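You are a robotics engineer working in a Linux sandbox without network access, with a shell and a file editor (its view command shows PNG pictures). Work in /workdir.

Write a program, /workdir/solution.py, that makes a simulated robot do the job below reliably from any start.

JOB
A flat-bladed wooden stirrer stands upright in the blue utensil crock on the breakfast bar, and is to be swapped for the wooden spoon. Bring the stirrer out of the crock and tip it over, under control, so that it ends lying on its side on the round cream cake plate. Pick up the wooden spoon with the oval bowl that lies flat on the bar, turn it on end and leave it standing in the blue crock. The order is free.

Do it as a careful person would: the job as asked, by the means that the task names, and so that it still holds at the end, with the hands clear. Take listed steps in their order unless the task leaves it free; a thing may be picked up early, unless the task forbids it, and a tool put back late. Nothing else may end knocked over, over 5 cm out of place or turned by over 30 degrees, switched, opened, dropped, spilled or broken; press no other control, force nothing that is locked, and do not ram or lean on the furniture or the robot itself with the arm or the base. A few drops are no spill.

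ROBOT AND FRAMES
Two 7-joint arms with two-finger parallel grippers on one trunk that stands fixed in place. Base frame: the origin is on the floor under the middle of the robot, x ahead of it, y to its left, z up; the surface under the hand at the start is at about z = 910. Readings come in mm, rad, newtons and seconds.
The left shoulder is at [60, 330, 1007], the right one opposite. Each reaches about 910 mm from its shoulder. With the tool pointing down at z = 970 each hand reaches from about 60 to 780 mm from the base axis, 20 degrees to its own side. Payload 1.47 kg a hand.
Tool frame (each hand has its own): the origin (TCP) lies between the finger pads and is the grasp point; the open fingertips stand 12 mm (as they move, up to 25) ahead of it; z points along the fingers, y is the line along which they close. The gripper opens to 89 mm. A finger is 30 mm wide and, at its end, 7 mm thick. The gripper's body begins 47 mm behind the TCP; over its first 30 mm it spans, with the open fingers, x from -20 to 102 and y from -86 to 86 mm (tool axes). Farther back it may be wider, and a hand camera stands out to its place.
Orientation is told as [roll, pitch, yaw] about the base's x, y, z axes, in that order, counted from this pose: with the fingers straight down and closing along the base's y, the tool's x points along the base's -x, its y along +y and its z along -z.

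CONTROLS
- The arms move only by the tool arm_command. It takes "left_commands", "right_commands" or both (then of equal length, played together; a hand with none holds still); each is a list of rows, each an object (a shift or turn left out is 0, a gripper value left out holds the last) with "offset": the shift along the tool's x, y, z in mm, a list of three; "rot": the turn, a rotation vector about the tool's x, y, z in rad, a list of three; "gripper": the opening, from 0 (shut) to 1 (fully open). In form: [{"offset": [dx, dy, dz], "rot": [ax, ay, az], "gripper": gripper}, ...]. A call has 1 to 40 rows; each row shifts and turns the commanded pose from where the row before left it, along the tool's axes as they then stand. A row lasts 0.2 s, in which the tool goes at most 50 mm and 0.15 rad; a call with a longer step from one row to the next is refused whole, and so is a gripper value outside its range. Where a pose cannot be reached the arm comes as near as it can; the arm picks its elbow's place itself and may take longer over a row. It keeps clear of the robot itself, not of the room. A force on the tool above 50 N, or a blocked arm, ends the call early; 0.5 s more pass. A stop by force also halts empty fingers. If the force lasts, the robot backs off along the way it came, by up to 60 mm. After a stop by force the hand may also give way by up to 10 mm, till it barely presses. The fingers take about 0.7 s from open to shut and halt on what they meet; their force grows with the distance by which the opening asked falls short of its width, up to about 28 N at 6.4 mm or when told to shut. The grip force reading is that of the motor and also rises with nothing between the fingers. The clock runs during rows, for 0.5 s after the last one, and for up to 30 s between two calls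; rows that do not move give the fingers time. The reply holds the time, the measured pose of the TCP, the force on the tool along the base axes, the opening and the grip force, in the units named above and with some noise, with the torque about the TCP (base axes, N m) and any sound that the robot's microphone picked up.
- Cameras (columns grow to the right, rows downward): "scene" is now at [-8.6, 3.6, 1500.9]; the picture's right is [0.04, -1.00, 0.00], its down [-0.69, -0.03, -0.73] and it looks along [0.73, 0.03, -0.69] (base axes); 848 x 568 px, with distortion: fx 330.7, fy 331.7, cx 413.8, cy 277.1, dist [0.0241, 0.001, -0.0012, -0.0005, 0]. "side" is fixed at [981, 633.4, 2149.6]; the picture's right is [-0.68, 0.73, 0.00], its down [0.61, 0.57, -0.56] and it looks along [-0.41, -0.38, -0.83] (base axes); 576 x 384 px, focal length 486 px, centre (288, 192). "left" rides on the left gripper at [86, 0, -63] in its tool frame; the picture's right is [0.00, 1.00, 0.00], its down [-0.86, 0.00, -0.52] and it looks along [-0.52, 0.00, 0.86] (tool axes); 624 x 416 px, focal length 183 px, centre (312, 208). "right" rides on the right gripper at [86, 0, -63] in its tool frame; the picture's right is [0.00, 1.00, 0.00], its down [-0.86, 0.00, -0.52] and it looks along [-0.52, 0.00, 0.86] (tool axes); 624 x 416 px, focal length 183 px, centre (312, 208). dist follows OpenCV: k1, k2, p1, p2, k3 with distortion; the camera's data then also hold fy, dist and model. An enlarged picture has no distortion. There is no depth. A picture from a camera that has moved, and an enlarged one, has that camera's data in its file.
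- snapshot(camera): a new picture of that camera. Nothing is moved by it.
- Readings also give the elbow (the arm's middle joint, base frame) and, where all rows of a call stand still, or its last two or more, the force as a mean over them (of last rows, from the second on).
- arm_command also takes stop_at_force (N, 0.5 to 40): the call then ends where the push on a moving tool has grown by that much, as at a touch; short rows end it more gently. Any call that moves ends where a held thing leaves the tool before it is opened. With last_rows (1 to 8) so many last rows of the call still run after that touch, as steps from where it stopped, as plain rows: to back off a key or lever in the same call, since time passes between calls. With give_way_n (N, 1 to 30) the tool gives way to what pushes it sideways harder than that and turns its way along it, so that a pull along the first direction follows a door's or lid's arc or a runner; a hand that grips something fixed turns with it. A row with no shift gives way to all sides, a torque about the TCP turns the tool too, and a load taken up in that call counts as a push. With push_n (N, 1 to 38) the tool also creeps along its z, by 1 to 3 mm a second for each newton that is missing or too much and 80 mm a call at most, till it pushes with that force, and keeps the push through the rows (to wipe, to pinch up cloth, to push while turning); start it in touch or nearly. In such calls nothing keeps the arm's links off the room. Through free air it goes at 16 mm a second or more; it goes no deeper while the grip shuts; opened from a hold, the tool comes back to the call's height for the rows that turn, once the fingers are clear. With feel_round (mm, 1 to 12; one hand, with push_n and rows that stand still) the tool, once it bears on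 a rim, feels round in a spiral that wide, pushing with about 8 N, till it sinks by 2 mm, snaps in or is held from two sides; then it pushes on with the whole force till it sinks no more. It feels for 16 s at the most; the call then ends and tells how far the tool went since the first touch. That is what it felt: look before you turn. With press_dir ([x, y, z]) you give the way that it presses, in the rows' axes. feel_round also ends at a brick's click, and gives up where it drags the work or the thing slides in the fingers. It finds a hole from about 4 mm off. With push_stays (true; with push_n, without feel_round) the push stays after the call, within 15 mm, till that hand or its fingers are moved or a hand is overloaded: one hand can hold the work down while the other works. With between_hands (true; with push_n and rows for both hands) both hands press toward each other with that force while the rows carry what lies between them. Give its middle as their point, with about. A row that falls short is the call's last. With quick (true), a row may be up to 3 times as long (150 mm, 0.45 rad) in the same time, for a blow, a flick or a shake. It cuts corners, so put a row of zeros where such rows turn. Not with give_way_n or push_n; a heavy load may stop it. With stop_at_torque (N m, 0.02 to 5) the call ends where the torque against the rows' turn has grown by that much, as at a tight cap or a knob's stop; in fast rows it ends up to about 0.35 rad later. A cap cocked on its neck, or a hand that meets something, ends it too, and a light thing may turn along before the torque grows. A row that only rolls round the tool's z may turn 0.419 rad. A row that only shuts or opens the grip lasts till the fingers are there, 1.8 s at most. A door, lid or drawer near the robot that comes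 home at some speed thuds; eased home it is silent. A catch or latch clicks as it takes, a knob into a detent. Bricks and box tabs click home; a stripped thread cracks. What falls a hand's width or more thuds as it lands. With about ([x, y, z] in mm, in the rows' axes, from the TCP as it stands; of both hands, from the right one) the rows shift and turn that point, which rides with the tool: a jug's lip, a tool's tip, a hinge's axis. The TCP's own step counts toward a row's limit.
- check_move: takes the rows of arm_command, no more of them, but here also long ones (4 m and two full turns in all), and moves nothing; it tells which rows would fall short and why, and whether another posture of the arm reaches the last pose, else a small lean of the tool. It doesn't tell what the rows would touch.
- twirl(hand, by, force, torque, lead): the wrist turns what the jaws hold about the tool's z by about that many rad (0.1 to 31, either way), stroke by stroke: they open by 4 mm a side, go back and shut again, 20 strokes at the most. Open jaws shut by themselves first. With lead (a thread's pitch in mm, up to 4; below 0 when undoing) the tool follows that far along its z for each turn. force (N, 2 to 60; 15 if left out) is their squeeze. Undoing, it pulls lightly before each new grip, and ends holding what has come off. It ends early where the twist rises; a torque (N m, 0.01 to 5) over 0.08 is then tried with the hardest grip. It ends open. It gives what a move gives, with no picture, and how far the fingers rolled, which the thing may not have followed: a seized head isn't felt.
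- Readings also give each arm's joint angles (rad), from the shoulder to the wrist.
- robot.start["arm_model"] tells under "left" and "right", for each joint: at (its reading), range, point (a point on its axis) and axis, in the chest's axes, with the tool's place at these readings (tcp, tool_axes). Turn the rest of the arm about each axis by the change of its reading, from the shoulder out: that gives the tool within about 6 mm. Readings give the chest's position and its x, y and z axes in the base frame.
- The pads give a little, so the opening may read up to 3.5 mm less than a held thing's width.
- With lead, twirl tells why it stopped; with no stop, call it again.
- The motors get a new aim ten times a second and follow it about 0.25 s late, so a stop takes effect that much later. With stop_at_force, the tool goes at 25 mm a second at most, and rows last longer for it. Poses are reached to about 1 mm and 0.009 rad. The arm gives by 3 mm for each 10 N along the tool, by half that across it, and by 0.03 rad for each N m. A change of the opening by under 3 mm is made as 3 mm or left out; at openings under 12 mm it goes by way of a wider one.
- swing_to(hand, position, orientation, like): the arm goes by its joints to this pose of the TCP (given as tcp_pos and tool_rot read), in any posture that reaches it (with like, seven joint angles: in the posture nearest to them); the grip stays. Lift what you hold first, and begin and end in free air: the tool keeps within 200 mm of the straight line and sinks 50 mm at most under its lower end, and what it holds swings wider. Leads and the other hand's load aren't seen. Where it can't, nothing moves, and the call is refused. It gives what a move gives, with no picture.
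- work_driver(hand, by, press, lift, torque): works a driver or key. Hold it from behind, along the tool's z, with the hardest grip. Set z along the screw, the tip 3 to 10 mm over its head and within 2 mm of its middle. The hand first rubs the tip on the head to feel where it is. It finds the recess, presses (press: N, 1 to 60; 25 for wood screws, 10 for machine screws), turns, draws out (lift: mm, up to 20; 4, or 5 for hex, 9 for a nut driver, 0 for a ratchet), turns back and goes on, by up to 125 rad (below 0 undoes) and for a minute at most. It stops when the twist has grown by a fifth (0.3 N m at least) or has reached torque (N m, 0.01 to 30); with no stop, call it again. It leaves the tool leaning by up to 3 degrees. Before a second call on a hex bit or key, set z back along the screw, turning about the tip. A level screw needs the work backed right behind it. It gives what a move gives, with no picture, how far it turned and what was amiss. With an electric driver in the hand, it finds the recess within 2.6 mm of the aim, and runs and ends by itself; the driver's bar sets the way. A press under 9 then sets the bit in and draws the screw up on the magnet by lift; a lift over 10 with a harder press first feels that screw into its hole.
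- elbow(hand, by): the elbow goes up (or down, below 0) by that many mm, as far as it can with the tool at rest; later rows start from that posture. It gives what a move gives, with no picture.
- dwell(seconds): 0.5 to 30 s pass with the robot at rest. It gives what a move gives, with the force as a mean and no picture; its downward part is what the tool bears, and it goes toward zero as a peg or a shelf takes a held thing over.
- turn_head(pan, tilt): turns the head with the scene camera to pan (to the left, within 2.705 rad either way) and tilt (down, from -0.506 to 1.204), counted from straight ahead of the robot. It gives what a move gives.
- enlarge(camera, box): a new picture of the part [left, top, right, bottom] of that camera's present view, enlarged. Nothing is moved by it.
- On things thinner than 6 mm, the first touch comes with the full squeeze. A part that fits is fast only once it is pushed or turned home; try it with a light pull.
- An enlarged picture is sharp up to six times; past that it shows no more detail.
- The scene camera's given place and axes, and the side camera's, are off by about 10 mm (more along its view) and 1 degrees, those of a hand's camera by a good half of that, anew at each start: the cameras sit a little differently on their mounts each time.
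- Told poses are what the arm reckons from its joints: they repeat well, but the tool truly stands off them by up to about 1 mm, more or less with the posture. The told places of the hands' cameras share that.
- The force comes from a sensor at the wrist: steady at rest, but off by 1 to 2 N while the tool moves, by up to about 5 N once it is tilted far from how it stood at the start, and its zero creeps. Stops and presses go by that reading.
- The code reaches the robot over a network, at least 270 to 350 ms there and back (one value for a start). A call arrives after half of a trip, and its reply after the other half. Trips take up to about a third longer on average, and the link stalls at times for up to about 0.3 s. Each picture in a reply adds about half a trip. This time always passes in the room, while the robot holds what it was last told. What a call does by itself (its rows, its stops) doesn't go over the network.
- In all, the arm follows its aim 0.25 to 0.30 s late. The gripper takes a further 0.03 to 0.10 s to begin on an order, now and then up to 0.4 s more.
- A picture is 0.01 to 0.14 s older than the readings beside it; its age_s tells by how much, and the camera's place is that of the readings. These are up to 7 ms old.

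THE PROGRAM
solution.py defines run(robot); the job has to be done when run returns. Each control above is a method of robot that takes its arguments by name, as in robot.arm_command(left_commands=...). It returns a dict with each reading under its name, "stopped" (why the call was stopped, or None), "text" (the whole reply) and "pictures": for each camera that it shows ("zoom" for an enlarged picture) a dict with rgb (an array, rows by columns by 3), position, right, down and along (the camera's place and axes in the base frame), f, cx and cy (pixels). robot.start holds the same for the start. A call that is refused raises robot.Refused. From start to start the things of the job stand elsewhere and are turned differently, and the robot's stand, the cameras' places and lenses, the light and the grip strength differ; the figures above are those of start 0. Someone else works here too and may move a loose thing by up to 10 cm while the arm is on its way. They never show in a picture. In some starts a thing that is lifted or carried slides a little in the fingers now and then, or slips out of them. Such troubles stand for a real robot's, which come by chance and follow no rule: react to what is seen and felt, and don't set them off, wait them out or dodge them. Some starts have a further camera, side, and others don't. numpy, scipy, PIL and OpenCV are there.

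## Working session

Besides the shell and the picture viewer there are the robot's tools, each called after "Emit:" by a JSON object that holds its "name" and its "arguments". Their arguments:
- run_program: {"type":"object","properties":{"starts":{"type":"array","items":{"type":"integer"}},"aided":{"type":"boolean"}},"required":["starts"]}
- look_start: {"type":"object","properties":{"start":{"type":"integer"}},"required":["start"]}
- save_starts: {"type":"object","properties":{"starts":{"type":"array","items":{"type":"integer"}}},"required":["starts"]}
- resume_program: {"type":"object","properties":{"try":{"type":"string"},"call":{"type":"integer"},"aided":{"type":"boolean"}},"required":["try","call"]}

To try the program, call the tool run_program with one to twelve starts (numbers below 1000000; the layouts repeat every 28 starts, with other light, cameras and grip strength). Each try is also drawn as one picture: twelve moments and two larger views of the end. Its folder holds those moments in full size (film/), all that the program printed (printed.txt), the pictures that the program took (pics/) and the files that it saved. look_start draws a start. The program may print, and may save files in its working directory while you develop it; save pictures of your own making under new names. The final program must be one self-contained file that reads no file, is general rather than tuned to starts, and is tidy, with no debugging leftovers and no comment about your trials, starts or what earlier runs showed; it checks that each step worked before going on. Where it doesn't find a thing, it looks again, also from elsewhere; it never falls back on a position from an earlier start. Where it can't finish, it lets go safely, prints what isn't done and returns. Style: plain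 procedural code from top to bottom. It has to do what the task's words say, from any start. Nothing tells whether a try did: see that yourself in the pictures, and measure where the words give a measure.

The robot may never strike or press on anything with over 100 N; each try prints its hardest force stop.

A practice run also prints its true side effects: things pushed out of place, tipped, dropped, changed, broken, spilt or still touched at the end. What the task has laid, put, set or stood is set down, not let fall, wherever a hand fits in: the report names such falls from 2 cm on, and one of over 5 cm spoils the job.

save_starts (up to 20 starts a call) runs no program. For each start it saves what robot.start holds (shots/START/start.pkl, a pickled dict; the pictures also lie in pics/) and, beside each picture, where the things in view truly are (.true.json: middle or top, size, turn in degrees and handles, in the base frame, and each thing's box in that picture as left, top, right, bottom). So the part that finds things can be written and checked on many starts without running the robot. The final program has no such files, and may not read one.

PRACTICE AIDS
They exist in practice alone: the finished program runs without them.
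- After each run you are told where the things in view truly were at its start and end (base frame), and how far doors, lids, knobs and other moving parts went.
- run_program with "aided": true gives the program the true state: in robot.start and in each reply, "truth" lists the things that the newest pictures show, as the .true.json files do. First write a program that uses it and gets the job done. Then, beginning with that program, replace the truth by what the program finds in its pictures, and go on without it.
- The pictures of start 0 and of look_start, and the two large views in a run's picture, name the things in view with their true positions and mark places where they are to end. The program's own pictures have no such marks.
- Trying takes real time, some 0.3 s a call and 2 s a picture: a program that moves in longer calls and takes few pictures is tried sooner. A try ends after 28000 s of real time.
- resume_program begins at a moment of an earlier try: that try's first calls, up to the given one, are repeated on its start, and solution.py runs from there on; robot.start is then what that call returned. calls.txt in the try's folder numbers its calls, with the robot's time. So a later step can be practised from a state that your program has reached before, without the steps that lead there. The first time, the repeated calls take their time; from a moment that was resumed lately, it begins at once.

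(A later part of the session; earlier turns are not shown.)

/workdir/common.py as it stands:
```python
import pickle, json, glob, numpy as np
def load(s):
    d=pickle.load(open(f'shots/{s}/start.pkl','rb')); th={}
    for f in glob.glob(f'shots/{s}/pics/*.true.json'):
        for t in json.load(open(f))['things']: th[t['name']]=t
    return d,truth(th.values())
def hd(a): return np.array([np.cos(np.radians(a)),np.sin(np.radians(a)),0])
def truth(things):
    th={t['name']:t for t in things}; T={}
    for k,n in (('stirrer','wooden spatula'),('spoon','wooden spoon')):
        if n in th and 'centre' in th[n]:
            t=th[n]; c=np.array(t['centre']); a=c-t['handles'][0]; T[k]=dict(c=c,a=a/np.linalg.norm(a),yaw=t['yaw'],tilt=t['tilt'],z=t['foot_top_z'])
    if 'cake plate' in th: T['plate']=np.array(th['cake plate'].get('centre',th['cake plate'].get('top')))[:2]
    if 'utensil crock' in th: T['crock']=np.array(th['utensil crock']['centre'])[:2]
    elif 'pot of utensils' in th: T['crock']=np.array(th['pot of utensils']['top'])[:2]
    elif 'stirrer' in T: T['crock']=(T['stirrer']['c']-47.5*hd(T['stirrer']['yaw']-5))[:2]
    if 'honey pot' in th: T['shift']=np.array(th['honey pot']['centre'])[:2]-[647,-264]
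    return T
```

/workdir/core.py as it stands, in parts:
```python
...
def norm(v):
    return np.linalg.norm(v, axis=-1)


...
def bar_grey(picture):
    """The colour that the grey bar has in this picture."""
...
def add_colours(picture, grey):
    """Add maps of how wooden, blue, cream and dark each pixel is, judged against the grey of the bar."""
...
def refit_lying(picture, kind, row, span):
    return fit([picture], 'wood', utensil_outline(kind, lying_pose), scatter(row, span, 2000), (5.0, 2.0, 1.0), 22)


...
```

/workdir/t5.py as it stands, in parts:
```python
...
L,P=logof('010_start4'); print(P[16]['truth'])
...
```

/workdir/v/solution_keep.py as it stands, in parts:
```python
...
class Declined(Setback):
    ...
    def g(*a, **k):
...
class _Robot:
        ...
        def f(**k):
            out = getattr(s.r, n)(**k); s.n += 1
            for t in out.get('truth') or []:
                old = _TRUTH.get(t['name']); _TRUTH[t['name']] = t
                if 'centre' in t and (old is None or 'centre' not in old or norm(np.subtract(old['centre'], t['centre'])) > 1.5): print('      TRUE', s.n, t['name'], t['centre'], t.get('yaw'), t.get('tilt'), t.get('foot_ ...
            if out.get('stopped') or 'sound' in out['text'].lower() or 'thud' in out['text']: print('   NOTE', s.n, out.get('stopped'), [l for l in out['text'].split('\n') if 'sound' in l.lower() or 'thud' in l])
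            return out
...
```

View /workdir/v/a.png

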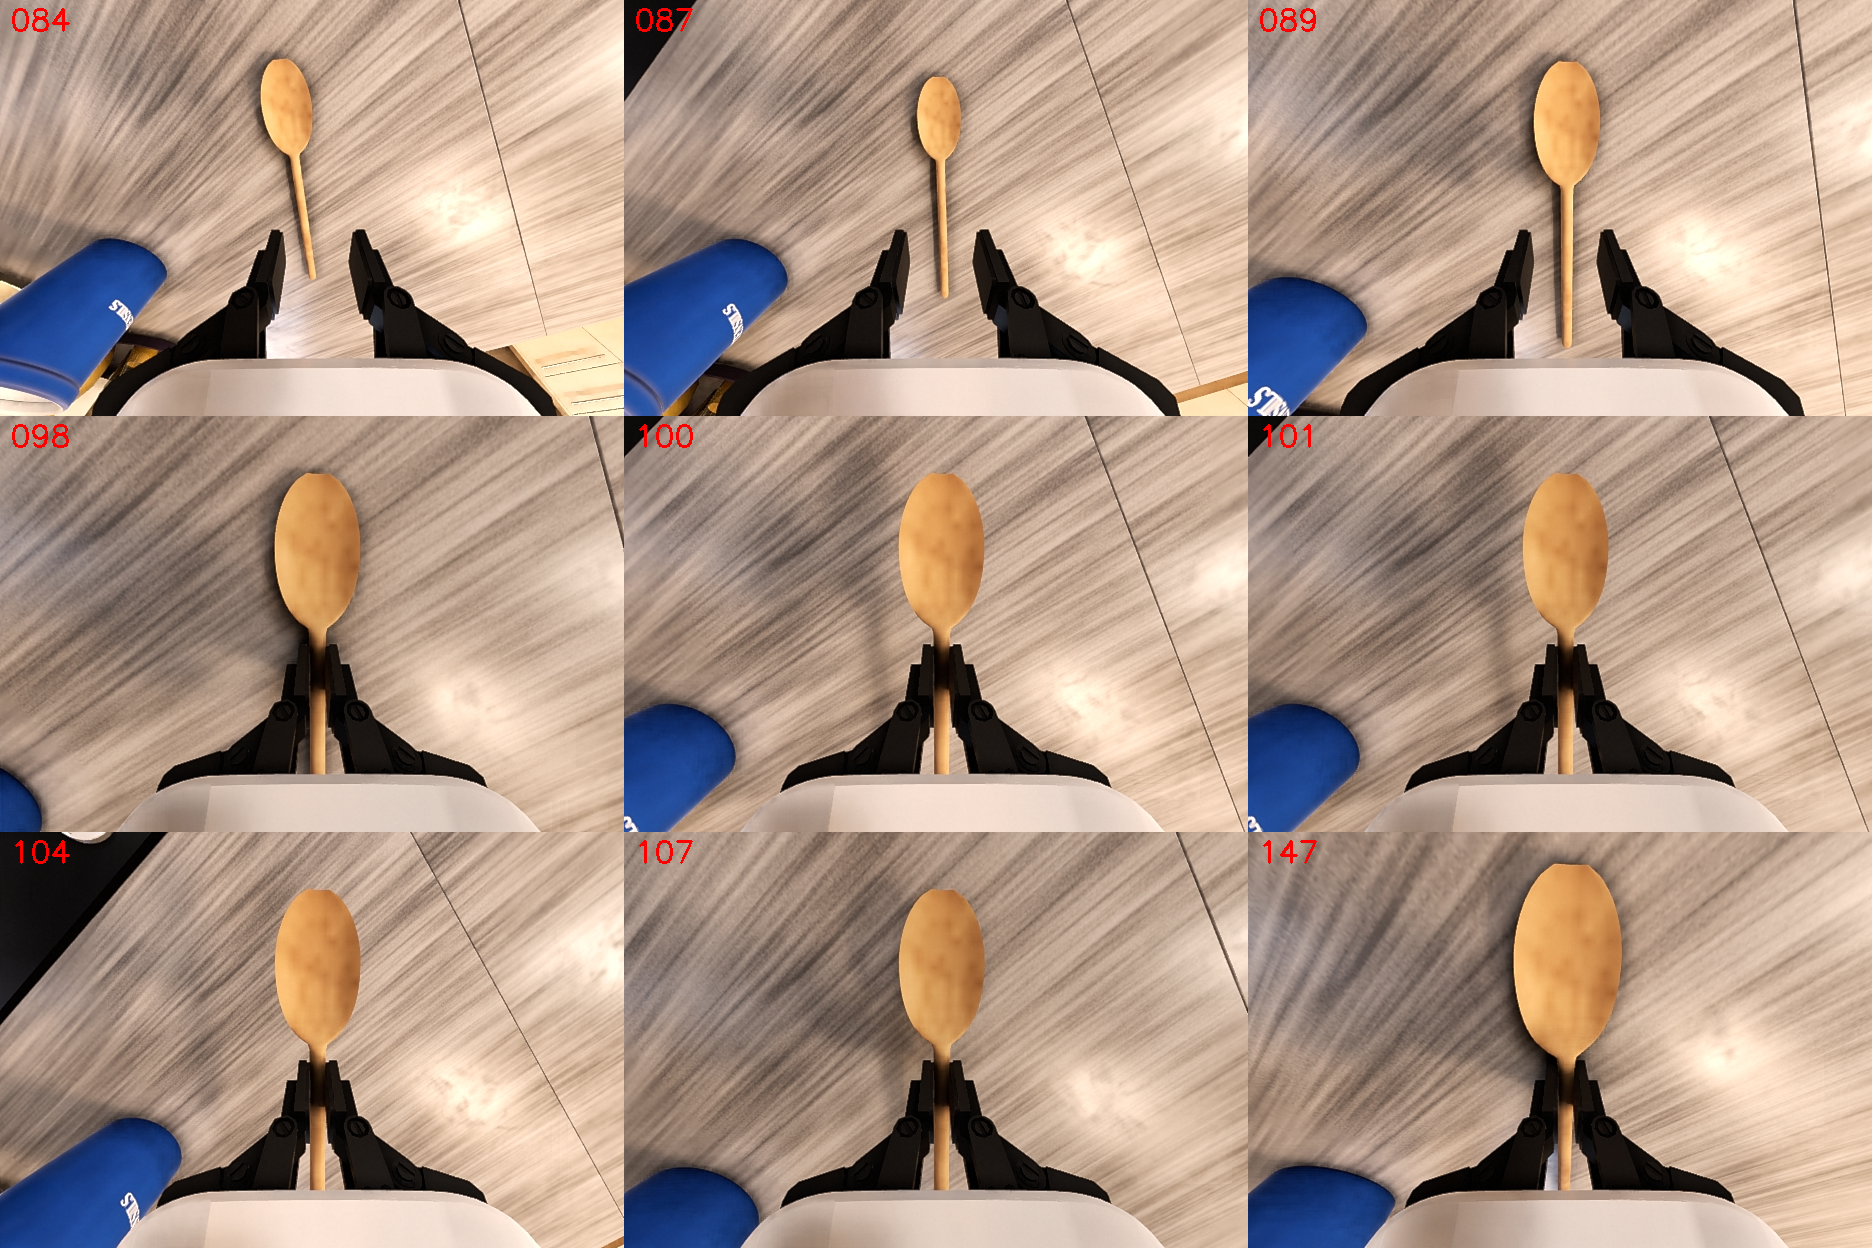

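```bash
cd /workdir && cat > t34.py <<'E'
import json, cv2, numpy as np
from core import *
np.set_printoptions(suppress=True, precision=2, linewidth=200)
def pic(run, name):
    j = json.load(open(f'runs/{run}/pics/{name}.json'))
    p = {k: (np.array(v) if isinstance(v, list) else v) for k, v in j.items()}
    p['rgb'] = cv2.imread(f'runs/{run}/pics/{name}.png')[..., ::-1].copy()
    return p
if __name__ == '__main__':
    run = '030_start20116'
    print(pic(run, '084_left').keys())
    usual = bar_grey(pic(run, '014_left'))
    row = np.array([635, 381, 916, 147, 0.])
    for name in ('084', '087', '089'):
        p = pic(run, name + '_left'); g = bar_grey(p)
        add_colours(p, usual * np.clip(g.mean() / usual.mean(), 0.6, 1.2))
        for k in range(3):
            fits = [refit_lying(p, 'spoon', row, span) for span in ([25, 25, 8, 6, 3], [120, 120, 25, 45, 12], [40, 40, 25, 20, 0.1])]
            print(name, *[f'{f[0]} {f[1]:.2f}' for f in fits])
        row = fits[int(fits[1][1] > fits[0][1] + 0.03)][0]
        cv2.imwrite(f'v/w{name}.png', p['wood'] * 255)
E
python t34.py; grep -h "fit wood" runs/029_*/printed.txt | awk -F'[][]' '{n=split($4,a," "); if (n==5 && a[3]>880) print a[3], a[5]}' | awk '{print int($2+100.5)-100}' | sort -n | uniq -c | tr '\n' ' '
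```

```text
dict_keys(['position', 'right', 'down', 'along', 'f', 'cx', 'cy', 'age_s', 'rgb'])
084 [641.96 382.83 915.23 145.94   2.93] 0.41 [642.09 381.6  913.45 144.98  10.25] 0.46 [641.58 384.19 910.11 145.88   0.08] 0.38
084 [641.89 382.24 915.85 145.93   2.75] 0.42 [642.21 381.44 913.06 145.05   9.53] 0.46 [641.58 384.18 910.04 145.87   0.07] 0.38
084 [642.41 383.13 914.02 145.97   2.3 ] 0.40 [642.27 381.63 914.21 144.97  10.23] 0.46 [641.3  384.05 909.24 145.9    0.06] 0.38
087 [642.85 381.18 914.49 146.15   7.32] 0.48 [642.67 381.32 914.15 146.12   6.94] 0.48 [645.04 379.6  919.02 146.18  10.25] 0.46
087 [642.93 381.13 914.42 146.14   7.33] 0.48 [642.82 381.22 914.44 146.12   6.97] 0.48 [645.01 379.57 918.79 146.18  10.14] 0.46
087 [642.94 381.11 914.66 146.15   7.37] 0.48 [642.83 381.21 914.34 146.12   6.96] 0.48 [645.07 379.53 918.82 146.18  10.19] 0.46
089 [642.92 382.45 909.63 146.37   5.49] 0.44 [642.76 382.52 916.36 146.39   2.07] 0.44 [642.76 382.41 906.54 146.36   7.37] 0.45
089 [642.74 382.5  909.67 146.37   5.59] 0.44 [640.45 384.18 889.72 146.77  18.68] 0.50 [643.   382.46 906.75 146.42   7.35] 0.45
089 [642.89 382.58 908.06 146.42   6.51] 0.44 [640.65 384.08 889.85 146.65  17.83] 0.50 [642.76 382.42 906.55 146.36   7.45] 0.45
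     20 -3      11 -2       8 -1      77 0      27 1      47 2      60 3       1 4       1 6       1 7       1 10 [ WARN:0@1.609] global loadsave.cpp:1063 imwrite_ Unsupported depth image for selected encoder is fallbacked to CV_8U.
```

```bash
cd /workdir && cat > t35.py <<'E'
from t34 import *
run = '030_start20116'
usual = bar_grey(pic(run, '014_left'))
ims = []
for name in ('084_left', '089_left', '147_left'):
    p = pic(run, name); g = bar_grey(p); gr = usual * np.clip(g.mean() / usual.mean(), 0.6, 1.2)
    add_colours(p, gr); print(usual, g)
    ims.append(np.vstack([p['rgb'][..., ::-1], np.repeat(p['wood'][..., None] * 255, 3, 2).astype(np.uint8)]))
    rgb = (p['rgb'] / gr); r, gg, b = np.moveaxis(np.log(rgb + 0.2), -1, 0)
    if name == '089_left':
        for y in (80, 120, 160, 220, 300): print(y, p['rgb'][y, 318], (r - gg)[y, 318], (gg - b)[y, 318], p['wood'][y, 318])
cv2.imwrite('v/a.png', np.hstack(ims))
E
python t35.py
```

```text
[206.59 177.97 156.52] [206.89 177.51 156.31]
[206.59 177.97 156.52] [215.06 186.48 164.86]
80 [245 179 103] 0.13826661 0.33707228 0.5988377
120 [232 161  87] 0.17902027 0.375561 0.71390426
160 [254 193 117] 0.10628423 0.30166036 0.48646668
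220 [231 169 101] 0.13582247 0.30456892 0.590942
300 [226 158  94] 0.17222813 0.3035117 0.6968449
[206.59 177.97 156.52] [211.13 183.74 163.72]
```

View /workdir/v/a.png

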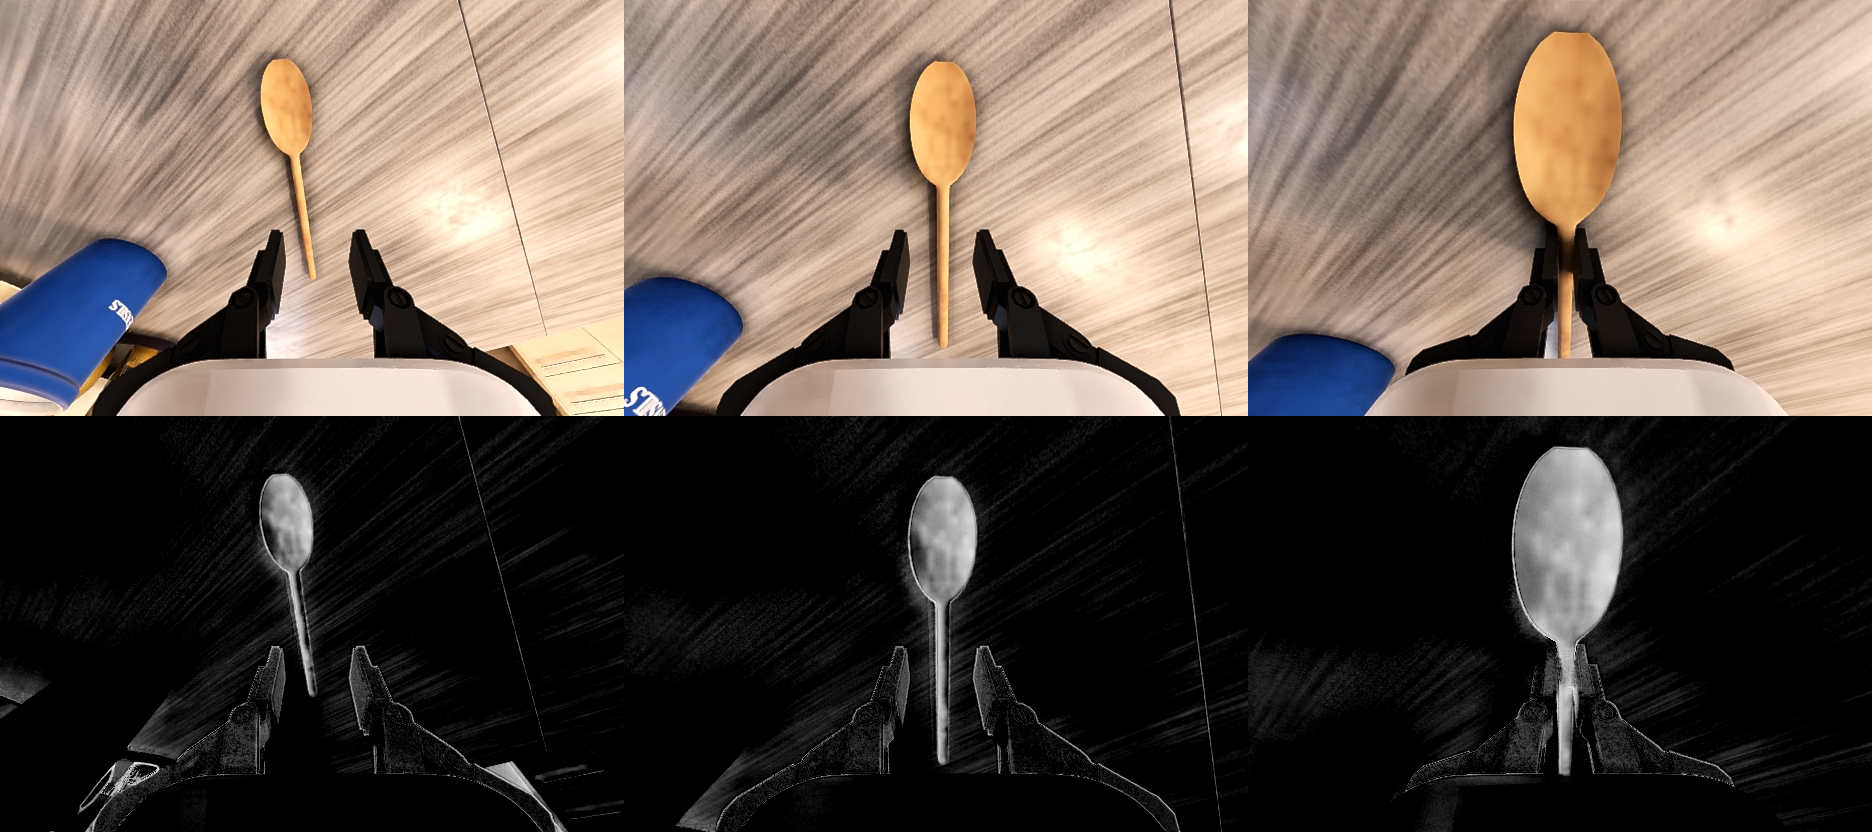

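```bash
cd /workdir && cat > t36.py <<'E'
from t34 import *
import glob, os, re
# colour of plate and of the held spoon in the hand cameras across runs
for d in sorted(glob.glob('runs/030_*') + glob.glob('runs/020_*') + glob.glob('runs/029_*')):
    run = os.path.basename(d); names = sorted(os.path.basename(f)[:-4] for f in glob.glob(d + '/pics/*.png'))
    out = []
    for cam in ('left', 'right', 'scene'):
        ns = [n for n in names if n.endswith(cam) and not n.startswith('000')]
        g = bar_grey(pic(run, ns[0]))
        clipped = []; ys = []
        for n in ns[:14]:
            p = pic(run, n); rgb = p['rgb'] / g
            r, gg, b = np.moveaxis(np.log(rgb + 0.2), -1, 0)
            c = p['rgb'][..., 0] >= 250
            clipped.append(c.mean()); ys.append((gg - b)[c])
        ys = np.concatenate(ys)
        out.append(f'{cam} {np.round(g).astype(int)} clip {np.mean(clipped):.3f} y>.15 {np.mean(ys > .15) if len(ys) else 0:.2f} y>.25 {np.mean(ys > .25) if len(ys) else 0:.2f}')
    print(run, ' | '.join(out))
E
python t36.py; for f in runs/029_*/printed.txt runs/015_*/printed.txt; do echo -n "$(grep "fit wood" $f | awk -F'[][]' '{n=split($4,a," "); split($5,b," "); if (n==5 && a[3]>880 && a[3]<945) print b[1]}' | tail -4 | tr '\n' ' ') | "; done
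```

```text
020_start1033 left [166 145 137] clip 0.031 y>.15 0.11 y>.25 0.06 | right [169 158 154] clip 0.008 y>.15 0.00 y>.25 0.00 | scene [152 142 134] clip 0.005 y>.15 0.00 y>.25 0.00
020_start10754 left [187 182 182] clip 0.020 y>.15 0.11 y>.25 0.09 | right [177 177 183] clip 0.009 y>.15 0.21 y>.25 0.04 | scene [162 161 156] clip 0.013 y>.15 0.00 y>.25 0.00
020_start11807 left [166 163 161] clip 0.006 y>.15 0.11 y>.25 0.05 | right [178 175 173] clip 0.027 y>.15 0.18 y>.25 0.14 | scene [185 181 181] clip 0.006 y>.15 0.04 y>.25 0.02
020_start12957 left [158 153 145] clip 0.012 y>.15 0.03 y>.25 0.00 | right [139 139 135] clip 0.001 y>.15 0.31 y>.25 0.06 | scene [162 149 136] clip 0.031 y>.15 0.03 y>.25 0.01
020_start2072 left [155 148 146] clip 0.038 y>.15 0.09 y>.25 0.09 | right [197 185 180] clip 0.107 y>.15 0.05 y>.25 0.03 | scene [170 159 153] clip 0.002 y>.15 0.01 y>.25 0.01
020_start3137 left [238 221 214] clip 0.216 y>.15 0.11 y>.25 0.10 | right [194 186 184] clip 0.012 y>.15 0.10 y>.25 0.07 | scene [203 203 199] clip 0.059 y>.15 0.07 y>.25 0.07
020_start4102 left [140 132 131] clip 0.001 y>.15 0.37 y>.25 0.36 | right [159 143 136] clip 0.019 y>.15 0.12 y>.25 0.11 | scene [192 175 166] clip 0.061 y>.15 0.06 y>.25 0.06
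020_start5230 left [167 156 151] clip 0.000 y>.15 0.18 y>.25 0.10 | right [169 163 160] clip 0.000 y>.15 0.00 y>.25 0.00 | scene [175 181 184] clip 0.006 y>.15 0.03 y>.25 0.03
020_start6316 left [154 150 150] clip 0.005 y>.15 0.37 y>.25 0.35 | right [161 161 162] clip 0.001 y>.15 0.01 y>.25 0.00 | scene [169 165 164] clip 0.005 y>.15 0.00 y>.25 0.00
020_start7417 left [159 130 117] clip 0.022 y>.15 0.01 y>.25 0.01 | right [169 153 145] clip 0.027 y>.15 0.08 y>.25 0.07 | scene [166 149 139] clip 0.023 y>.15 0.05 y>.25 0.05
020_start8549 left [180 168 163] clip 0.028 y>.15 0.34 y>.25 0.24 | right [213 213 210] clip 0.044 y>.15 0.17 y>.25 0.10 | scene [204 196 192] clip 0.087 y>.15 0.10 y>.25 0.07
020_start9682 left [171 153 155] clip 0.016 y>.15 0.12 y>.25 0.10 | right [165 164 173] clip 0.006 y>.15 0.07 y>.25 0.02 | scene [176 173 181] clip 0.008 y>.15 0.00 y>.25 0.00
029_start2803 left [226 208 193] clip 0.051 y>.15 0.18 y>.25 0.14 | right [186 178 173] clip 0.007 y>.15 0.07 y>.25 0.05 | scene [211 200 191] clip 0.049 y>.15 0.10 y>.25 0.09
029_start2816 left [115 107  97] clip 0.000 y>.15 0.03 y>.25 0.00 | right [132 130 123] clip 0.000 y>.15 0.01 y>.25 0.00 | scene [172 156 140] clip 0.023 y>.15 0.08 y>.25 0.08
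029_start2832 left [173 164 159] clip 0.011 y>.15 0.28 y>.25 0.27 | right [171 163 163] clip 0.000 y>.15 0.66 y>.25 0.20 | scene [201 190 185] clip 0.046 y>.15 0.06 y>.25 0.06
029_start2861 left [159 146 130] clip 0.015 y>.15 0.09 y>.25 0.09 | right [219 202 180] clip 0.108 y>.15 0.11 y>.25 0.09 | scene [203 189 167] clip 0.077 y>.15 0.09 y>.25 0.09
029_start2890 left [144 130 121] clip 0.018 y>.15 0.09 y>.25 0.03 | right [174 165 160] clip 0.011 y>.15 0.07 y>.25 0.03 | scene [149 148 146] clip 0.000 y>.15 0.00 y>.25 0.00
029_start2919 left [148 145 145] clip 0.002 y>.15 0.01 y>.25 0.01 | right [168 154 145] clip 0.018 y>.15 0.02 y>.25 0.00 | scene [165 151 142] clip 0.002 y>.15 0.00 y>.25 0.00
029_start2948 left [163 148 137] clip 0.006 y>.15 0.32 y>.25 0.29 | right [213 200 191] clip 0.077 y>.15 0.11 y>.25 0.08 | scene [194 185 178] clip 0.003 y>.15 0.08 y>.25 0.03
029_start2978 left [112 106 100] clip 0.000 y>.15 0.00 y>.25 0.00 | right [157 148 139] clip 0.004 y>.15 0.03 y>.25 0.01 | scene [172 159 147] clip 0.076 y>.15 0.03 y>.25 0.03
029_start3007 left [128 120 119] clip 0.001 y>.15 0.02 y>.25 0.01 | right [163 157 153] clip 0.014 y>.15 0.07 y>.25 0.05 | scene [160 157 153] clip 0.018 y>.15 0.03 y>.25 0.03
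029_start3036 left [159 141 130] clip 0.013 y>.15 0.23 y>.25 0.22 | right [208 191 184] clip 0.035 y>.15 0.15 y>.25 0.13 | scene [198 173 159] clip 0.044 y>.15 0.21 y>.25 0.20
029_start3065 left [146 145 145] clip 0.000 y>.15 0.11 y>.25 0.08 | right [196 195 198] clip 0.061 y>.15 0.08 y>.25 0.05 | scene [196 190 191] clip 0.041 y>.15 0.07 y>.25 0.04
029_start6316 left [150 146 146] clip 0.003 y>.15 0.15 y>.25 0.14 | right [169 169 170] clip 0.003 y>.15 0.00 y>.25 0.00 | scene [169 165 164] clip 0.006 y>.15 0.00 y>.25 0.00
030_start20000 left [181 168 162] clip 0.008 y>.15 0.05 y>.25 0.05 | right [181 171 166] clip 0.006 y>.15 0.02 y>.25 0.02 | scene [195 185 179] clip 0.013 y>.15 0.11 y>.25 0.11
030_start20029 left [172 151 136] clip 0.009 y>.15 0.21 y>.25 0.17 | right [192 179 169] clip 0.037 y>.15 0.04 y>.25 0.03 | scene [212 193 182] clip 0.063 y>.15 0.07 y>.25 0.05
030_start20058 left [145 140 142] clip 0.002 y>.15 0.02 y>.25 0.02 | right [173 165 169] clip 0.008 y>.15 0.01 y>.25 0.00 | scene [186 167 160] clip 0.005 y>.15 0.08 y>.25 0.08
030_start20087 left [158 144 140] clip 0.013 y>.15 0.03 y>.25 0.02 | right [164 150 145] clip 0.004 y>.15 0.06 y>.25 0.03 | scene [187 169 160] clip 0.079 y>.15 0.00 y>.25 0.00
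030_start20116 left [207 178 157] clip 0.076 y>.15 0.16 y>.25 0.15 | right [170 162 156] clip 0.000 y>.15 0.00 y>.25 0.00 | scene [183 165 148] clip 0.001 y>.15 0.42 y>.25 0.34
030_start20145 left [181 168 161] clip 0.030 y>.15 0.28 y>.25 0.28 | right [192 184 179] clip 0.034 y>.15 0.10 y>.25 0.07 | scene [172 164 159] clip 0.013 y>.15 0.22 y>.25 0.21
030_start20174 left [175 165 144] clip 0.038 y>.15 0.15 y>.25 0.11 | right [160 151 139] clip 0.002 y>.15 0.13 y>.25 0.04 | scene [159 150 134] clip 0.001 y>.15 0.00 y>.25 0.00
030_start20203 left [164 149 142] clip 0.005 y>.15 0.19 y>.25 0.18 | right [181 169 163] clip 0.009 y>.15 0.03 y>.25 0.03 | scene [200 179 165] clip 0.034 y>.15 0.16 y>.25 0.15
030_start20232 left [177 170 181] clip 0.005 y>.15 0.01 y>.25 0.00 | right [179 180 195] clip 0.017 y>.15 0.10 y>.25 0.07 | scene [167 165 173] clip 0.000 y>.15 0.00 y>.25 0.00
030_start20261 left [169 159 153] clip 0.013 y>.15 0.29 y>.25 0.28 | right [188 179 170] clip 0.004 y>.15 0.09 y>.25 0.08 | scene [194 183 175] clip 0.005 y>.15 0.21 y>.25 0.20
030_start20290 left [185 168 153] clip 0.021 y>.15 0.07 y>.25 0.05 | right [164 153 145] clip 0.001 y>.15 0.11 y>.25 0.02 | scene [190 175 161] clip 0.006 y>.15 0.04 y>.25 0.03
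030_start20319 left [152 150 147] clip 0.005 y>.15 0.20 y>.25 0.10 | right [169 163 155] clip 0.017 y>.15 0.22 y>.25 0.07 | scene [188 181 171] clip 0.023 y>.15 0.08 y>.25 0.02
0.56 0.56 0.41 0.38  | 0.68 0.45 0.52 0.39  | 0.43 0.44 0.47 0.36  | 0.66 0.46 0.54 0.41  | 0.64 0.51 0.56 0.43  | 0.7 0.7 0.35 0.44  | 0.63 0.5 0.55 0.43  | 0.67 0.48 0.51 0.39  | 0.76 0.52 0.55 0.43  | 0.5 0.5 0.48 0.43  | 0.6 0.6 0.52 0.61  | 0.75 0.48 0.53 0.4  | 0.81 0.81 0.46 0.39  | 0.7 0.71 0.71 0.46  | 0.79 0.77 0.77 0.36  | 0.72 0.42 0.53 0.37  | 0.7 0.7 0.45 0.58  | 0.65 0.29 0.4 0.39  | 0.7 0.68 0.68 0.43  | 0.52 0.52 0.56 0.54  | 0.73 0.73 0.54 0.62  | 0.8 0.79 0.79 0.39  | 0.76 0.77 0.77 0.44  | 0.65 0.66 0.66 0.41  | 
```

```bash
cd /workdir && cat > t37.py <<'E'
from t34 import *
import glob, os
def wood2(p, grey, k=0.7, y0=0.15):
    rgb = (p['rgb'] / grey).astype(np.float32)
    red, green, blue = np.moveaxis(np.log(rgb + 0.2), -1, 0)
    redness, yellowness = red - green, green - blue
    clip = np.clip((p['rgb'][..., 0].astype(np.float32) - 238) / 12, 0, 1)
    redness = redness + clip * np.maximum(0, np.minimum(0.16, k * (yellowness - y0)) - redness)
    return np.tanh(np.maximum(0, np.minimum(redness, yellowness) - np.maximum(0, yellowness - 0.45)) / 0.2).astype(np.float32)
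def pick(run, cam, i):
    names = sorted(os.path.basename(f)[:-4] for f in glob.glob(f'runs/{run}/pics/*.png'))
    ns = [n for n in names if n.endswith(cam) and not n.startswith('000')]
    usual = bar_grey(pic(run, ns[0])); p = pic(run, ns[i]); g = bar_grey(p); gr = usual * np.clip(g.mean() / usual.mean(), 0.6, 1.2)
    return add_colours(p, gr), gr
if __name__ == '__main__':
    cols = []
    for run, cam, i in [('030_start20116', 'left', 7), ('020_start3137', 'left', 6), ('020_start3137', 'left', 7), ('029_start2861', 'right', 10), ('029_start2861', 'right', 9), ('020_start8549', 'right', 10)]:
        p, gr = pick(run, cam, i)
        g3 = lambda m: np.repeat(m[..., None] * 255, 3, 2).astype(np.uint8)
        cols.append(cv2.resize(np.hstack([p['rgb'][..., ::-1], g3(p['wood']), g3(wood2(p, gr))]), None, fx=0.65, fy=0.65))
    cv2.imwrite('v/a.png', np.vstack(cols))
E
python t37.py
```

```text
(no output)
```

View /workdir/v/a.png

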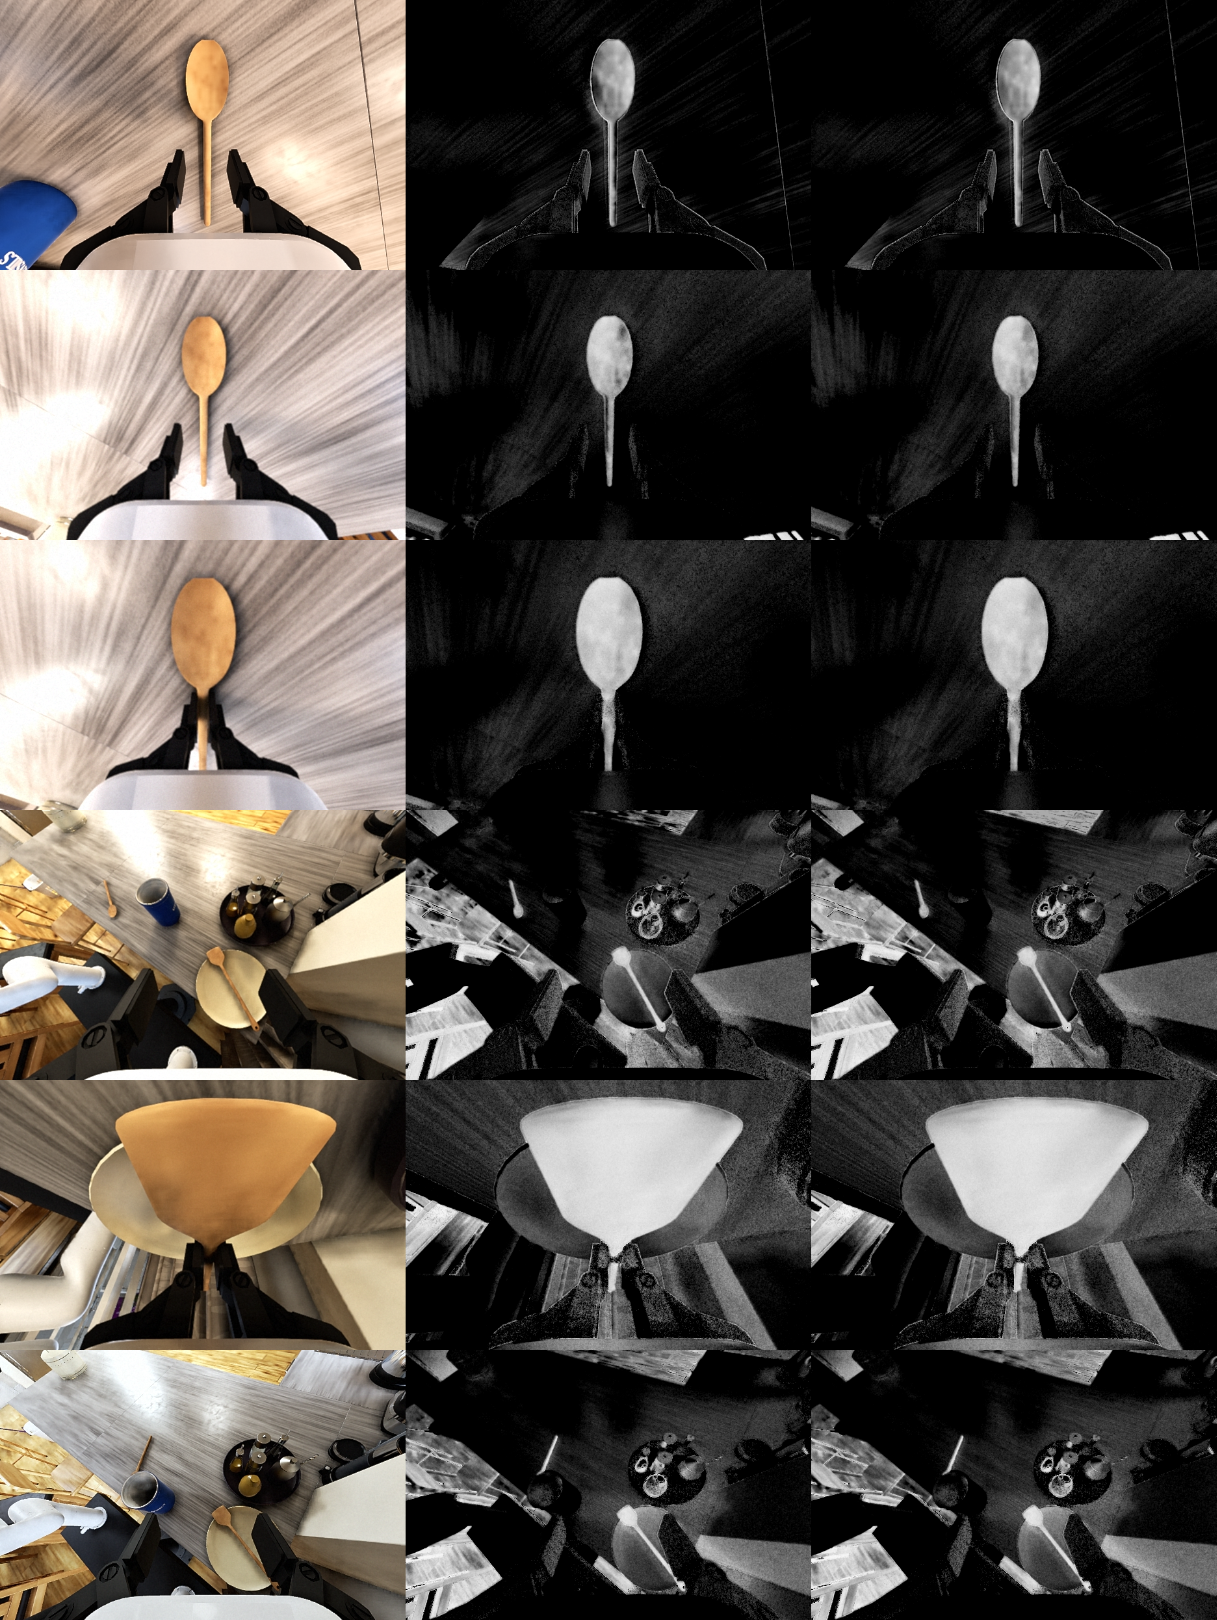

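```bash
cd /workdir && cat > t38.py <<'E'
from t37 import *
from common import load
import sys
from multiprocessing import Pool
def job(d):
    run = os.path.basename(d); s = int(run.split('start')[1]); T = load(s % 28)[1]
    names = sorted(os.path.basename(f)[:-4] for f in glob.glob(d + '/pics/*_left.png'))[1:]
    usual = bar_grey(pic(run, names[0])); out = []
    for n in names:
        p = pic(run, n)
        if p['position'][2] < 1010 and out: break
        if p['position'][2] > 1150 or p['along'][2] > -0.7: continue
        g = bar_grey(p); gr = usual * np.clip(g.mean() / usual.mean(), 0.6, 1.2); add_colours(p, gr)
        row = np.r_[T['spoon']['c'][:2], 919, T['spoon']['yaw'], 0]
        line = f'{run} {n}'
        for k in (0, 1):
            if k: p['wood'] = wood2(p, gr, 0.8, 0.12)
            for span in ([25, 25, 12, 6, 3], [120, 120, 25, 45, 12]):
                r, q = refit_lying(p, 'spoon', row, span)
                line += f' | {q:.2f} z{r[2]:.0f} s{r[4]:5.1f} d{norm(r[:2]-row[:2]):3.0f}'
            line += '   '
        out.append(line)
        if len(out) == 2: break
    return '\n'.join(out)
with Pool(4) as P:
    for r in P.imap(job, sorted(glob.glob('runs/030_*') + glob.glob('runs/020_*') + glob.glob('runs/029_*'))): print(r)
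E
nproc; OMP_NUM_THREADS=1 python t38.py
```

```text
2
020_start1033 081_left | 0.54 z931 s  2.6 d  8 | 0.54 z931 s  2.7 d  8    | 0.54 z931 s  2.7 d  8 | 0.54 z931 s  2.7 d  8   
020_start1033 084_left | 0.51 z928 s  1.8 d  7 | 0.51 z928 s  1.8 d  7    | 0.51 z928 s  1.8 d  7 | 0.51 z928 s  1.9 d  7   
020_start10754 084_left | 0.64 z922 s  1.9 d  5 | 0.64 z922 s  2.0 d  5    | 0.64 z922 s  2.0 d  5 | 0.64 z922 s  1.9 d  5   
020_start10754 086_left | 0.65 z921 s  0.9 d  5 | 0.65 z921 s  0.9 d  5    | 0.65 z921 s  1.0 d  5 | 0.65 z921 s  0.9 d  5   
020_start11807 079_left | 0.72 z924 s -0.7 d  6 | 0.71 z926 s  0.4 d  6    | 0.72 z925 s -0.6 d  6 | 0.70 z925 s  0.4 d  7   
020_start11807 081_left | 0.70 z928 s -3.0 d  6 | 0.64 z919 s  2.0 d  7    | 0.70 z928 s -3.0 d  6 | 0.70 z928 s -3.2 d  6   
020_start12957 081_left | 0.76 z922 s  1.5 d  5 | 0.76 z922 s  1.5 d  5    | 0.76 z922 s  1.5 d  5 | 0.76 z922 s  1.6 d  5   
020_start12957 083_left | 0.72 z921 s  1.0 d  5 | 0.72 z921 s  1.0 d  5    | 0.72 z921 s  1.0 d  5 | 0.72 z921 s  1.0 d  5   
020_start2072 075_left | 0.76 z910 s  2.2 d  3 | 0.76 z910 s  2.2 d  3    | 0.76 z910 s  2.3 d  3 | 0.76 z910 s  2.2 d  3   
020_start2072 078_left | 0.76 z909 s  1.2 d  4 | 0.76 z909 s  1.1 d  4    | 0.76 z909 s  1.1 d  4 | 0.76 z909 s  1.2 d  4   
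020_start3137 083_left | 0.50 z918 s  3.0 d  6 | 0.51 z920 s  3.8 d  6    | 0.56 z918 s  3.0 d  6 | 0.56 z918 s  3.2 d  6   
020_start3137 086_left | 0.53 z913 s  1.9 d  6 | 0.53 z913 s  1.9 d  6    | 0.59 z913 s  1.9 d  6 | 0.59 z913 s  1.9 d  6   
020_start4102 084_left | 0.65 z931 s  0.5 d 10 | 0.65 z932 s  0.8 d 10    | 0.65 z931 s  0.4 d 10 | 0.65 z932 s  0.7 d 10   
020_start4102 086_left | 0.61 z925 s  2.8 d 10 | 0.66 z930 s -0.2 d 10    | 0.61 z925 s  2.7 d 10 | 0.66 z930 s -0.2 d 10   
020_start5230 088_left | 0.69 z916 s  2.3 d  6 | 0.69 z916 s  2.3 d  6    | 0.69 z916 s  2.4 d  6 | 0.69 z916 s  2.3 d  6   
020_start5230 090_left | 0.68 z915 s  1.7 d  6 | 0.68 z915 s  1.6 d  6    | 0.68 z915 s  1.6 d  6 | 0.68 z915 s  1.7 d  6   

020_start7417 081_left | 0.52 z931 s  2.6 d  4 | 0.53 z933 s  3.2 d  4    | 0.52 z931 s  2.4 d  5 | 0.53 z934 s  2.9 d  4   
020_start7417 084_left | 0.54 z931 s  1.7 d  4 | 0.55 z932 s  1.9 d  3    | 0.54 z931 s  1.8 d  4 | 0.55 z932 s  1.9 d  3   
020_start8549 081_left | 0.66 z928 s  2.2 d  7 | 0.66 z928 s  2.3 d  7    | 0.66 z928 s  2.3 d  7 | 0.66 z929 s  2.4 d  7   
020_start8549 083_left | 0.64 z926 s  0.8 d  6 | 0.64 z926 s  0.9 d  6    | 0.64 z926 s  0.9 d  6 | 0.64 z926 s  1.0 d  6   
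020_start9682 084_left | 0.79 z919 s  1.5 d  6 | 0.79 z919 s  1.5 d  5    | 0.79 z919 s  1.4 d  6 | 0.79 z919 s  1.5 d  6   
020_start9682 086_left | 0.77 z918 s  0.7 d  6 | 0.77 z918 s  0.7 d  6    | 0.77 z918 s  0.7 d  6 | 0.77 z918 s  0.7 d  6   
029_start2803 082_left | 0.53 z921 s  2.3 d  4 | 0.53 z921 s  2.2 d  4    | 0.54 z921 s  2.2 d  4 | 0.54 z921 s  2.2 d  4   
029_start2803 084_left | 0.56 z920 s  1.5 d  3 | 0.56 z920 s  1.5 d  3    | 0.57 z920 s  1.4 d  3 | 0.57 z920 s  1.4 d  3   
029_start2816 090_left | 0.67 z924 s  1.1 d  5 | 0.67 z924 s  1.1 d  5    | 0.67 z924 s  1.1 d  5 | 0.67 z924 s  1.1 d  5   
029_start2816 093_left | 0.38 z931 s -0.4 d 27 | 0.66 z924 s  0.9 d 48    | 0.38 z931 s -0.3 d 27 | 0.66 z925 s  0.9 d 48   
029_start2832 092_left | 0.43 z926 s  1.2 d  4 | 0.43 z926 s  1.2 d  3    | 0.43 z926 s  1.2 d  3 | 0.43 z926 s  1.1 d  3   
029_start2832 094_left | 0.43 z923 s  0.4 d  4 | 0.43 z923 s  0.3 d  4    | 0.43 z923 s  0.4 d  4 | 0.43 z923 s  0.3 d  4   
029_start2861 086_left | 0.66 z918 s  2.8 d  1 | 0.66 z918 s  2.8 d  1    | 0.66 z918 s  2.8 d  1 | 0.66 z918 s  2.7 d  1   
029_start2861 088_left | 0.67 z916 s  1.5 d  1 | 0.67 z916 s  1.5 d  1    | 0.67 z916 s  1.5 d  1 | 0.67 z916 s  1.5 d  1   
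029_start2890 087_left | 0.67 z922 s  2.1 d  4 | 0.67 z922 s  2.2 d  4    | 0.67 z922 s  2.1 d  4 | 0.67 z923 s  2.3 d  4   
029_start2890 090_left | 0.64 z921 s  1.3 d  3 | 0.64 z920 s  1.4 d  3    | 0.64 z921 s  1.4 d  3 | 0.64 z920 s  1.4 d  3   
029_start2919 086_left | 0.67 z920 s  2.9 d  7 | 0.67 z920 s  3.0 d  7    | 0.67 z920 s  2.9 d  7 | 0.67 z920 s  2.9 d  7   
029_start2919 089_left | 0.27 z931 s  3.0 d 26 | 0.59 z907 s 10.3 d 70    | 0.27 z931 s  3.0 d 26 | 0.59 z907 s 10.2 d 70   
029_start2948 084_left | 0.56 z931 s  1.2 d  9 | 0.58 z934 s  1.8 d  9    | 0.56 z931 s  1.1 d  9 | 0.58 z934 s  1.7 d  9   
029_start2948 087_left | 0.54 z931 s  0.8 d  8 | 0.54 z932 s  0.8 d  8    | 0.54 z931 s  0.7 d  8 | 0.54 z932 s  0.7 d  8   
029_start2978 090_left | 0.69 z913 s  2.1 d  4 | 0.69 z913 s  2.0 d  4    | 0.69 z913 s  2.2 d  4 | 0.69 z913 s  2.1 d  4   
029_start2978 092_left | 0.67 z914 s  1.6 d  4 | 0.67 z914 s  1.6 d  4    | 0.67 z914 s  1.7 d  4 | 0.67 z914 s  1.6 d  4   
029_start3007 086_left | 0.78 z913 s  0.5 d  3 | 0.78 z914 s  0.6 d  3    | 0.78 z913 s  0.6 d  3 | 0.78 z914 s  0.6 d  3   
029_start3007 089_left | 0.76 z912 s  0.0 d  3 | 0.76 z912 s  0.0 d  3    | 0.76 z912 s  0.0 d  3 | 0.76 z912 s  0.0 d  3   
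029_start3036 083_left | 0.51 z924 s  2.7 d  7 | 0.51 z925 s  3.2 d  7    | 0.51 z924 s  2.8 d  7 | 0.51 z925 s  3.4 d  7   
029_start3036 086_left | 0.51 z919 s  1.5 d  8 | 0.51 z919 s  1.5 d  8    | 0.52 z919 s  1.5 d  8 | 0.52 z919 s  1.5 d  8   
029_start3065 095_left | 0.62 z927 s  1.1 d  1 | 0.62 z928 s  1.0 d  1    | 0.62 z928 s  1.1 d  1 | 0.62 z928 s  1.1 d  1   
029_start3065 097_left | 0.60 z926 s  0.4 d  1 | 0.60 z926 s  0.4 d  1    | 0.60 z926 s  0.5 d  1 | 0.60 z926 s  0.4 d  1   
029_start6316 090_left | 0.72 z923 s  1.1 d  3 | 0.72 z923 s  1.2 d  3    | 0.72 z923 s  1.2 d  3 | 0.72 z923 s  1.1 d  3   
029_start6316 093_left | 0.46 z931 s  1.0 d 32 | 0.74 z922 s  0.5 d 51    | 0.46 z931 s  1.0 d 32 | 0.74 z922 s  0.4 d 51   
030_start20000 087_left | 0.56 z918 s  2.2 d  4 | 0.56 z918 s  2.1 d  4    | 0.56 z918 s  2.1 d  4 | 0.56 z918 s  2.1 d  4   
030_start20000 090_left | 0.56 z915 s  1.1 d  4 | 0.56 z915 s  1.1 d  4    | 0.56 z916 s  1.1 d  4 | 0.56 z915 s  1.1 d  4   
030_start20029 080_left | 0.61 z930 s  2.4 d  3 | 0.61 z930 s  2.4 d  3    | 0.61 z930 s  2.4 d  3 | 0.61 z930 s  2.4 d  3   
030_start20029 082_left | 0.61 z927 s  1.0 d  4 | 0.58 z912 s  9.6 d  5    | 0.61 z927 s  1.0 d  4 | 0.60 z919 s  6.1 d  5   
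030_start20058 089_left | 0.67 z923 s  1.4 d  5 | 0.67 z923 s  1.6 d  5    | 0.67 z923 s  1.4 d  5 | 0.67 z923 s  1.4 d  5   
030_start20058 091_left | 0.66 z922 s  0.7 d  5 | 0.66 z922 s  0.7 d  5    | 0.66 z922 s  1.0 d  5 | 0.66 z922 s  0.7 d  5   
030_start20087 081_left | 0.64 z920 s  1.6 d  4 | 0.64 z920 s  1.4 d  4    | 0.64 z920 s  1.6 d  4 | 0.64 z920 s  1.5 d  4   
030_start20087 084_left | 0.63 z921 s  1.5 d  5 | 0.63 z921 s  1.4 d  5    | 0.63 z921 s  1.5 d  5 | 0.63 z921 s  1.5 d  5   
030_start20116 084_left | 0.42 z917 s  3.0 d  2 | 0.46 z914 s  9.8 d  1    | 0.51 z915 s  2.0 d  4 | 0.51 z915 s  2.0 d  4   
030_start20116 087_left | 0.47 z916 s  3.0 d  2 | 0.48 z914 s  6.7 d  0    | 0.48 z914 s  2.1 d  3 | 0.49 z915 s  3.1 d  2   
030_start20145 094_left | 0.59 z919 s  1.9 d  6 | 0.59 z919 s  1.8 d  6    | 0.59 z919 s  1.9 d  6 | 0.59 z919 s  1.8 d  6   
030_start20145 097_left | 0.58 z919 s  1.4 d  6 | 0.58 z919 s  1.4 d  6    | 0.58 z919 s  1.3 d  6 | 0.58 z919 s  1.3 d  6   
030_start20174 091_left | 0.64 z927 s  0.4 d  2 | 0.64 z927 s  0.5 d  2    | 0.64 z927 s  0.5 d  2 | 0.64 z927 s  0.5 d  2   
030_start20174 094_left | 0.08 z931 s -1.7 d 35 | 0.48 z920 s  0.3 d 53    | 0.08 z931 s -1.5 d 35 | 0.48 z921 s  0.4 d 53   
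030_start20203 087_left | 0.60 z907 s  2.2 d  8 | 0.60 z908 s  2.3 d  8    | 0.60 z908 s  2.3 d  8 | 0.60 z907 s  2.2 d  8   
030_start20203 090_left | 0.58 z907 s  2.8 d  7 | 0.60 z904 s  2.6 d  7    | 0.58 z907 s  2.9 d  7 | 0.60 z904 s  2.6 d  7   
030_start20232 089_left | 0.77 z931 s  1.1 d 13 | 0.80 z934 s  1.5 d 13    | 0.77 z931 s  1.2 d 13 | 0.80 z935 s  1.6 d 13   
030_start20232 092_left | 0.76 z931 s  1.2 d 12 | 0.80 z933 s  0.5 d 12    | 0.76 z931 s  1.3 d 12 | 0.80 z933 s  0.5 d 12   
030_start20261 093_left | 0.53 z917 s  2.6 d  8 | 0.53 z917 s  2.6 d  8    | 0.53 z917 s  2.6 d  8 | 0.53 z917 s  2.5 d  8   
030_start20261 096_left | 0.22 z931 s -0.5 d 32 | 0.48 z915 s  2.0 d 43    | 0.19 z931 s  3.0 d 26 | 0.48 z915 s  2.0 d 43   
030_start20290 086_left | 0.55 z928 s  2.9 d  3 | 0.55 z928 s  2.9 d  3    | 0.55 z928 s  2.9 d  3 | 0.55 z928 s  3.0 d  3   
030_start20290 088_left | 0.54 z925 s  1.0 d  3 | 0.54 z924 s  0.8 d  3    | 0.54 z925 s  1.0 d  3 | 0.54 z925 s  1.0 d  3   
030_start20319 083_left | 0.72 z919 s  0.0 d 13 | 0.72 z919 s  0.2 d 13    | 0.72 z919 s  0.1 d 13 | 0.72 z919 s  0.0 d 13   
030_start20319 085_left | 0.32 z922 s  3.0 d 35 | 0.61 z914 s -0.4 d 55    | 0.32 z922 s  3.0 d 35 | 0.61 z915 s -0.4 d 55   
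```

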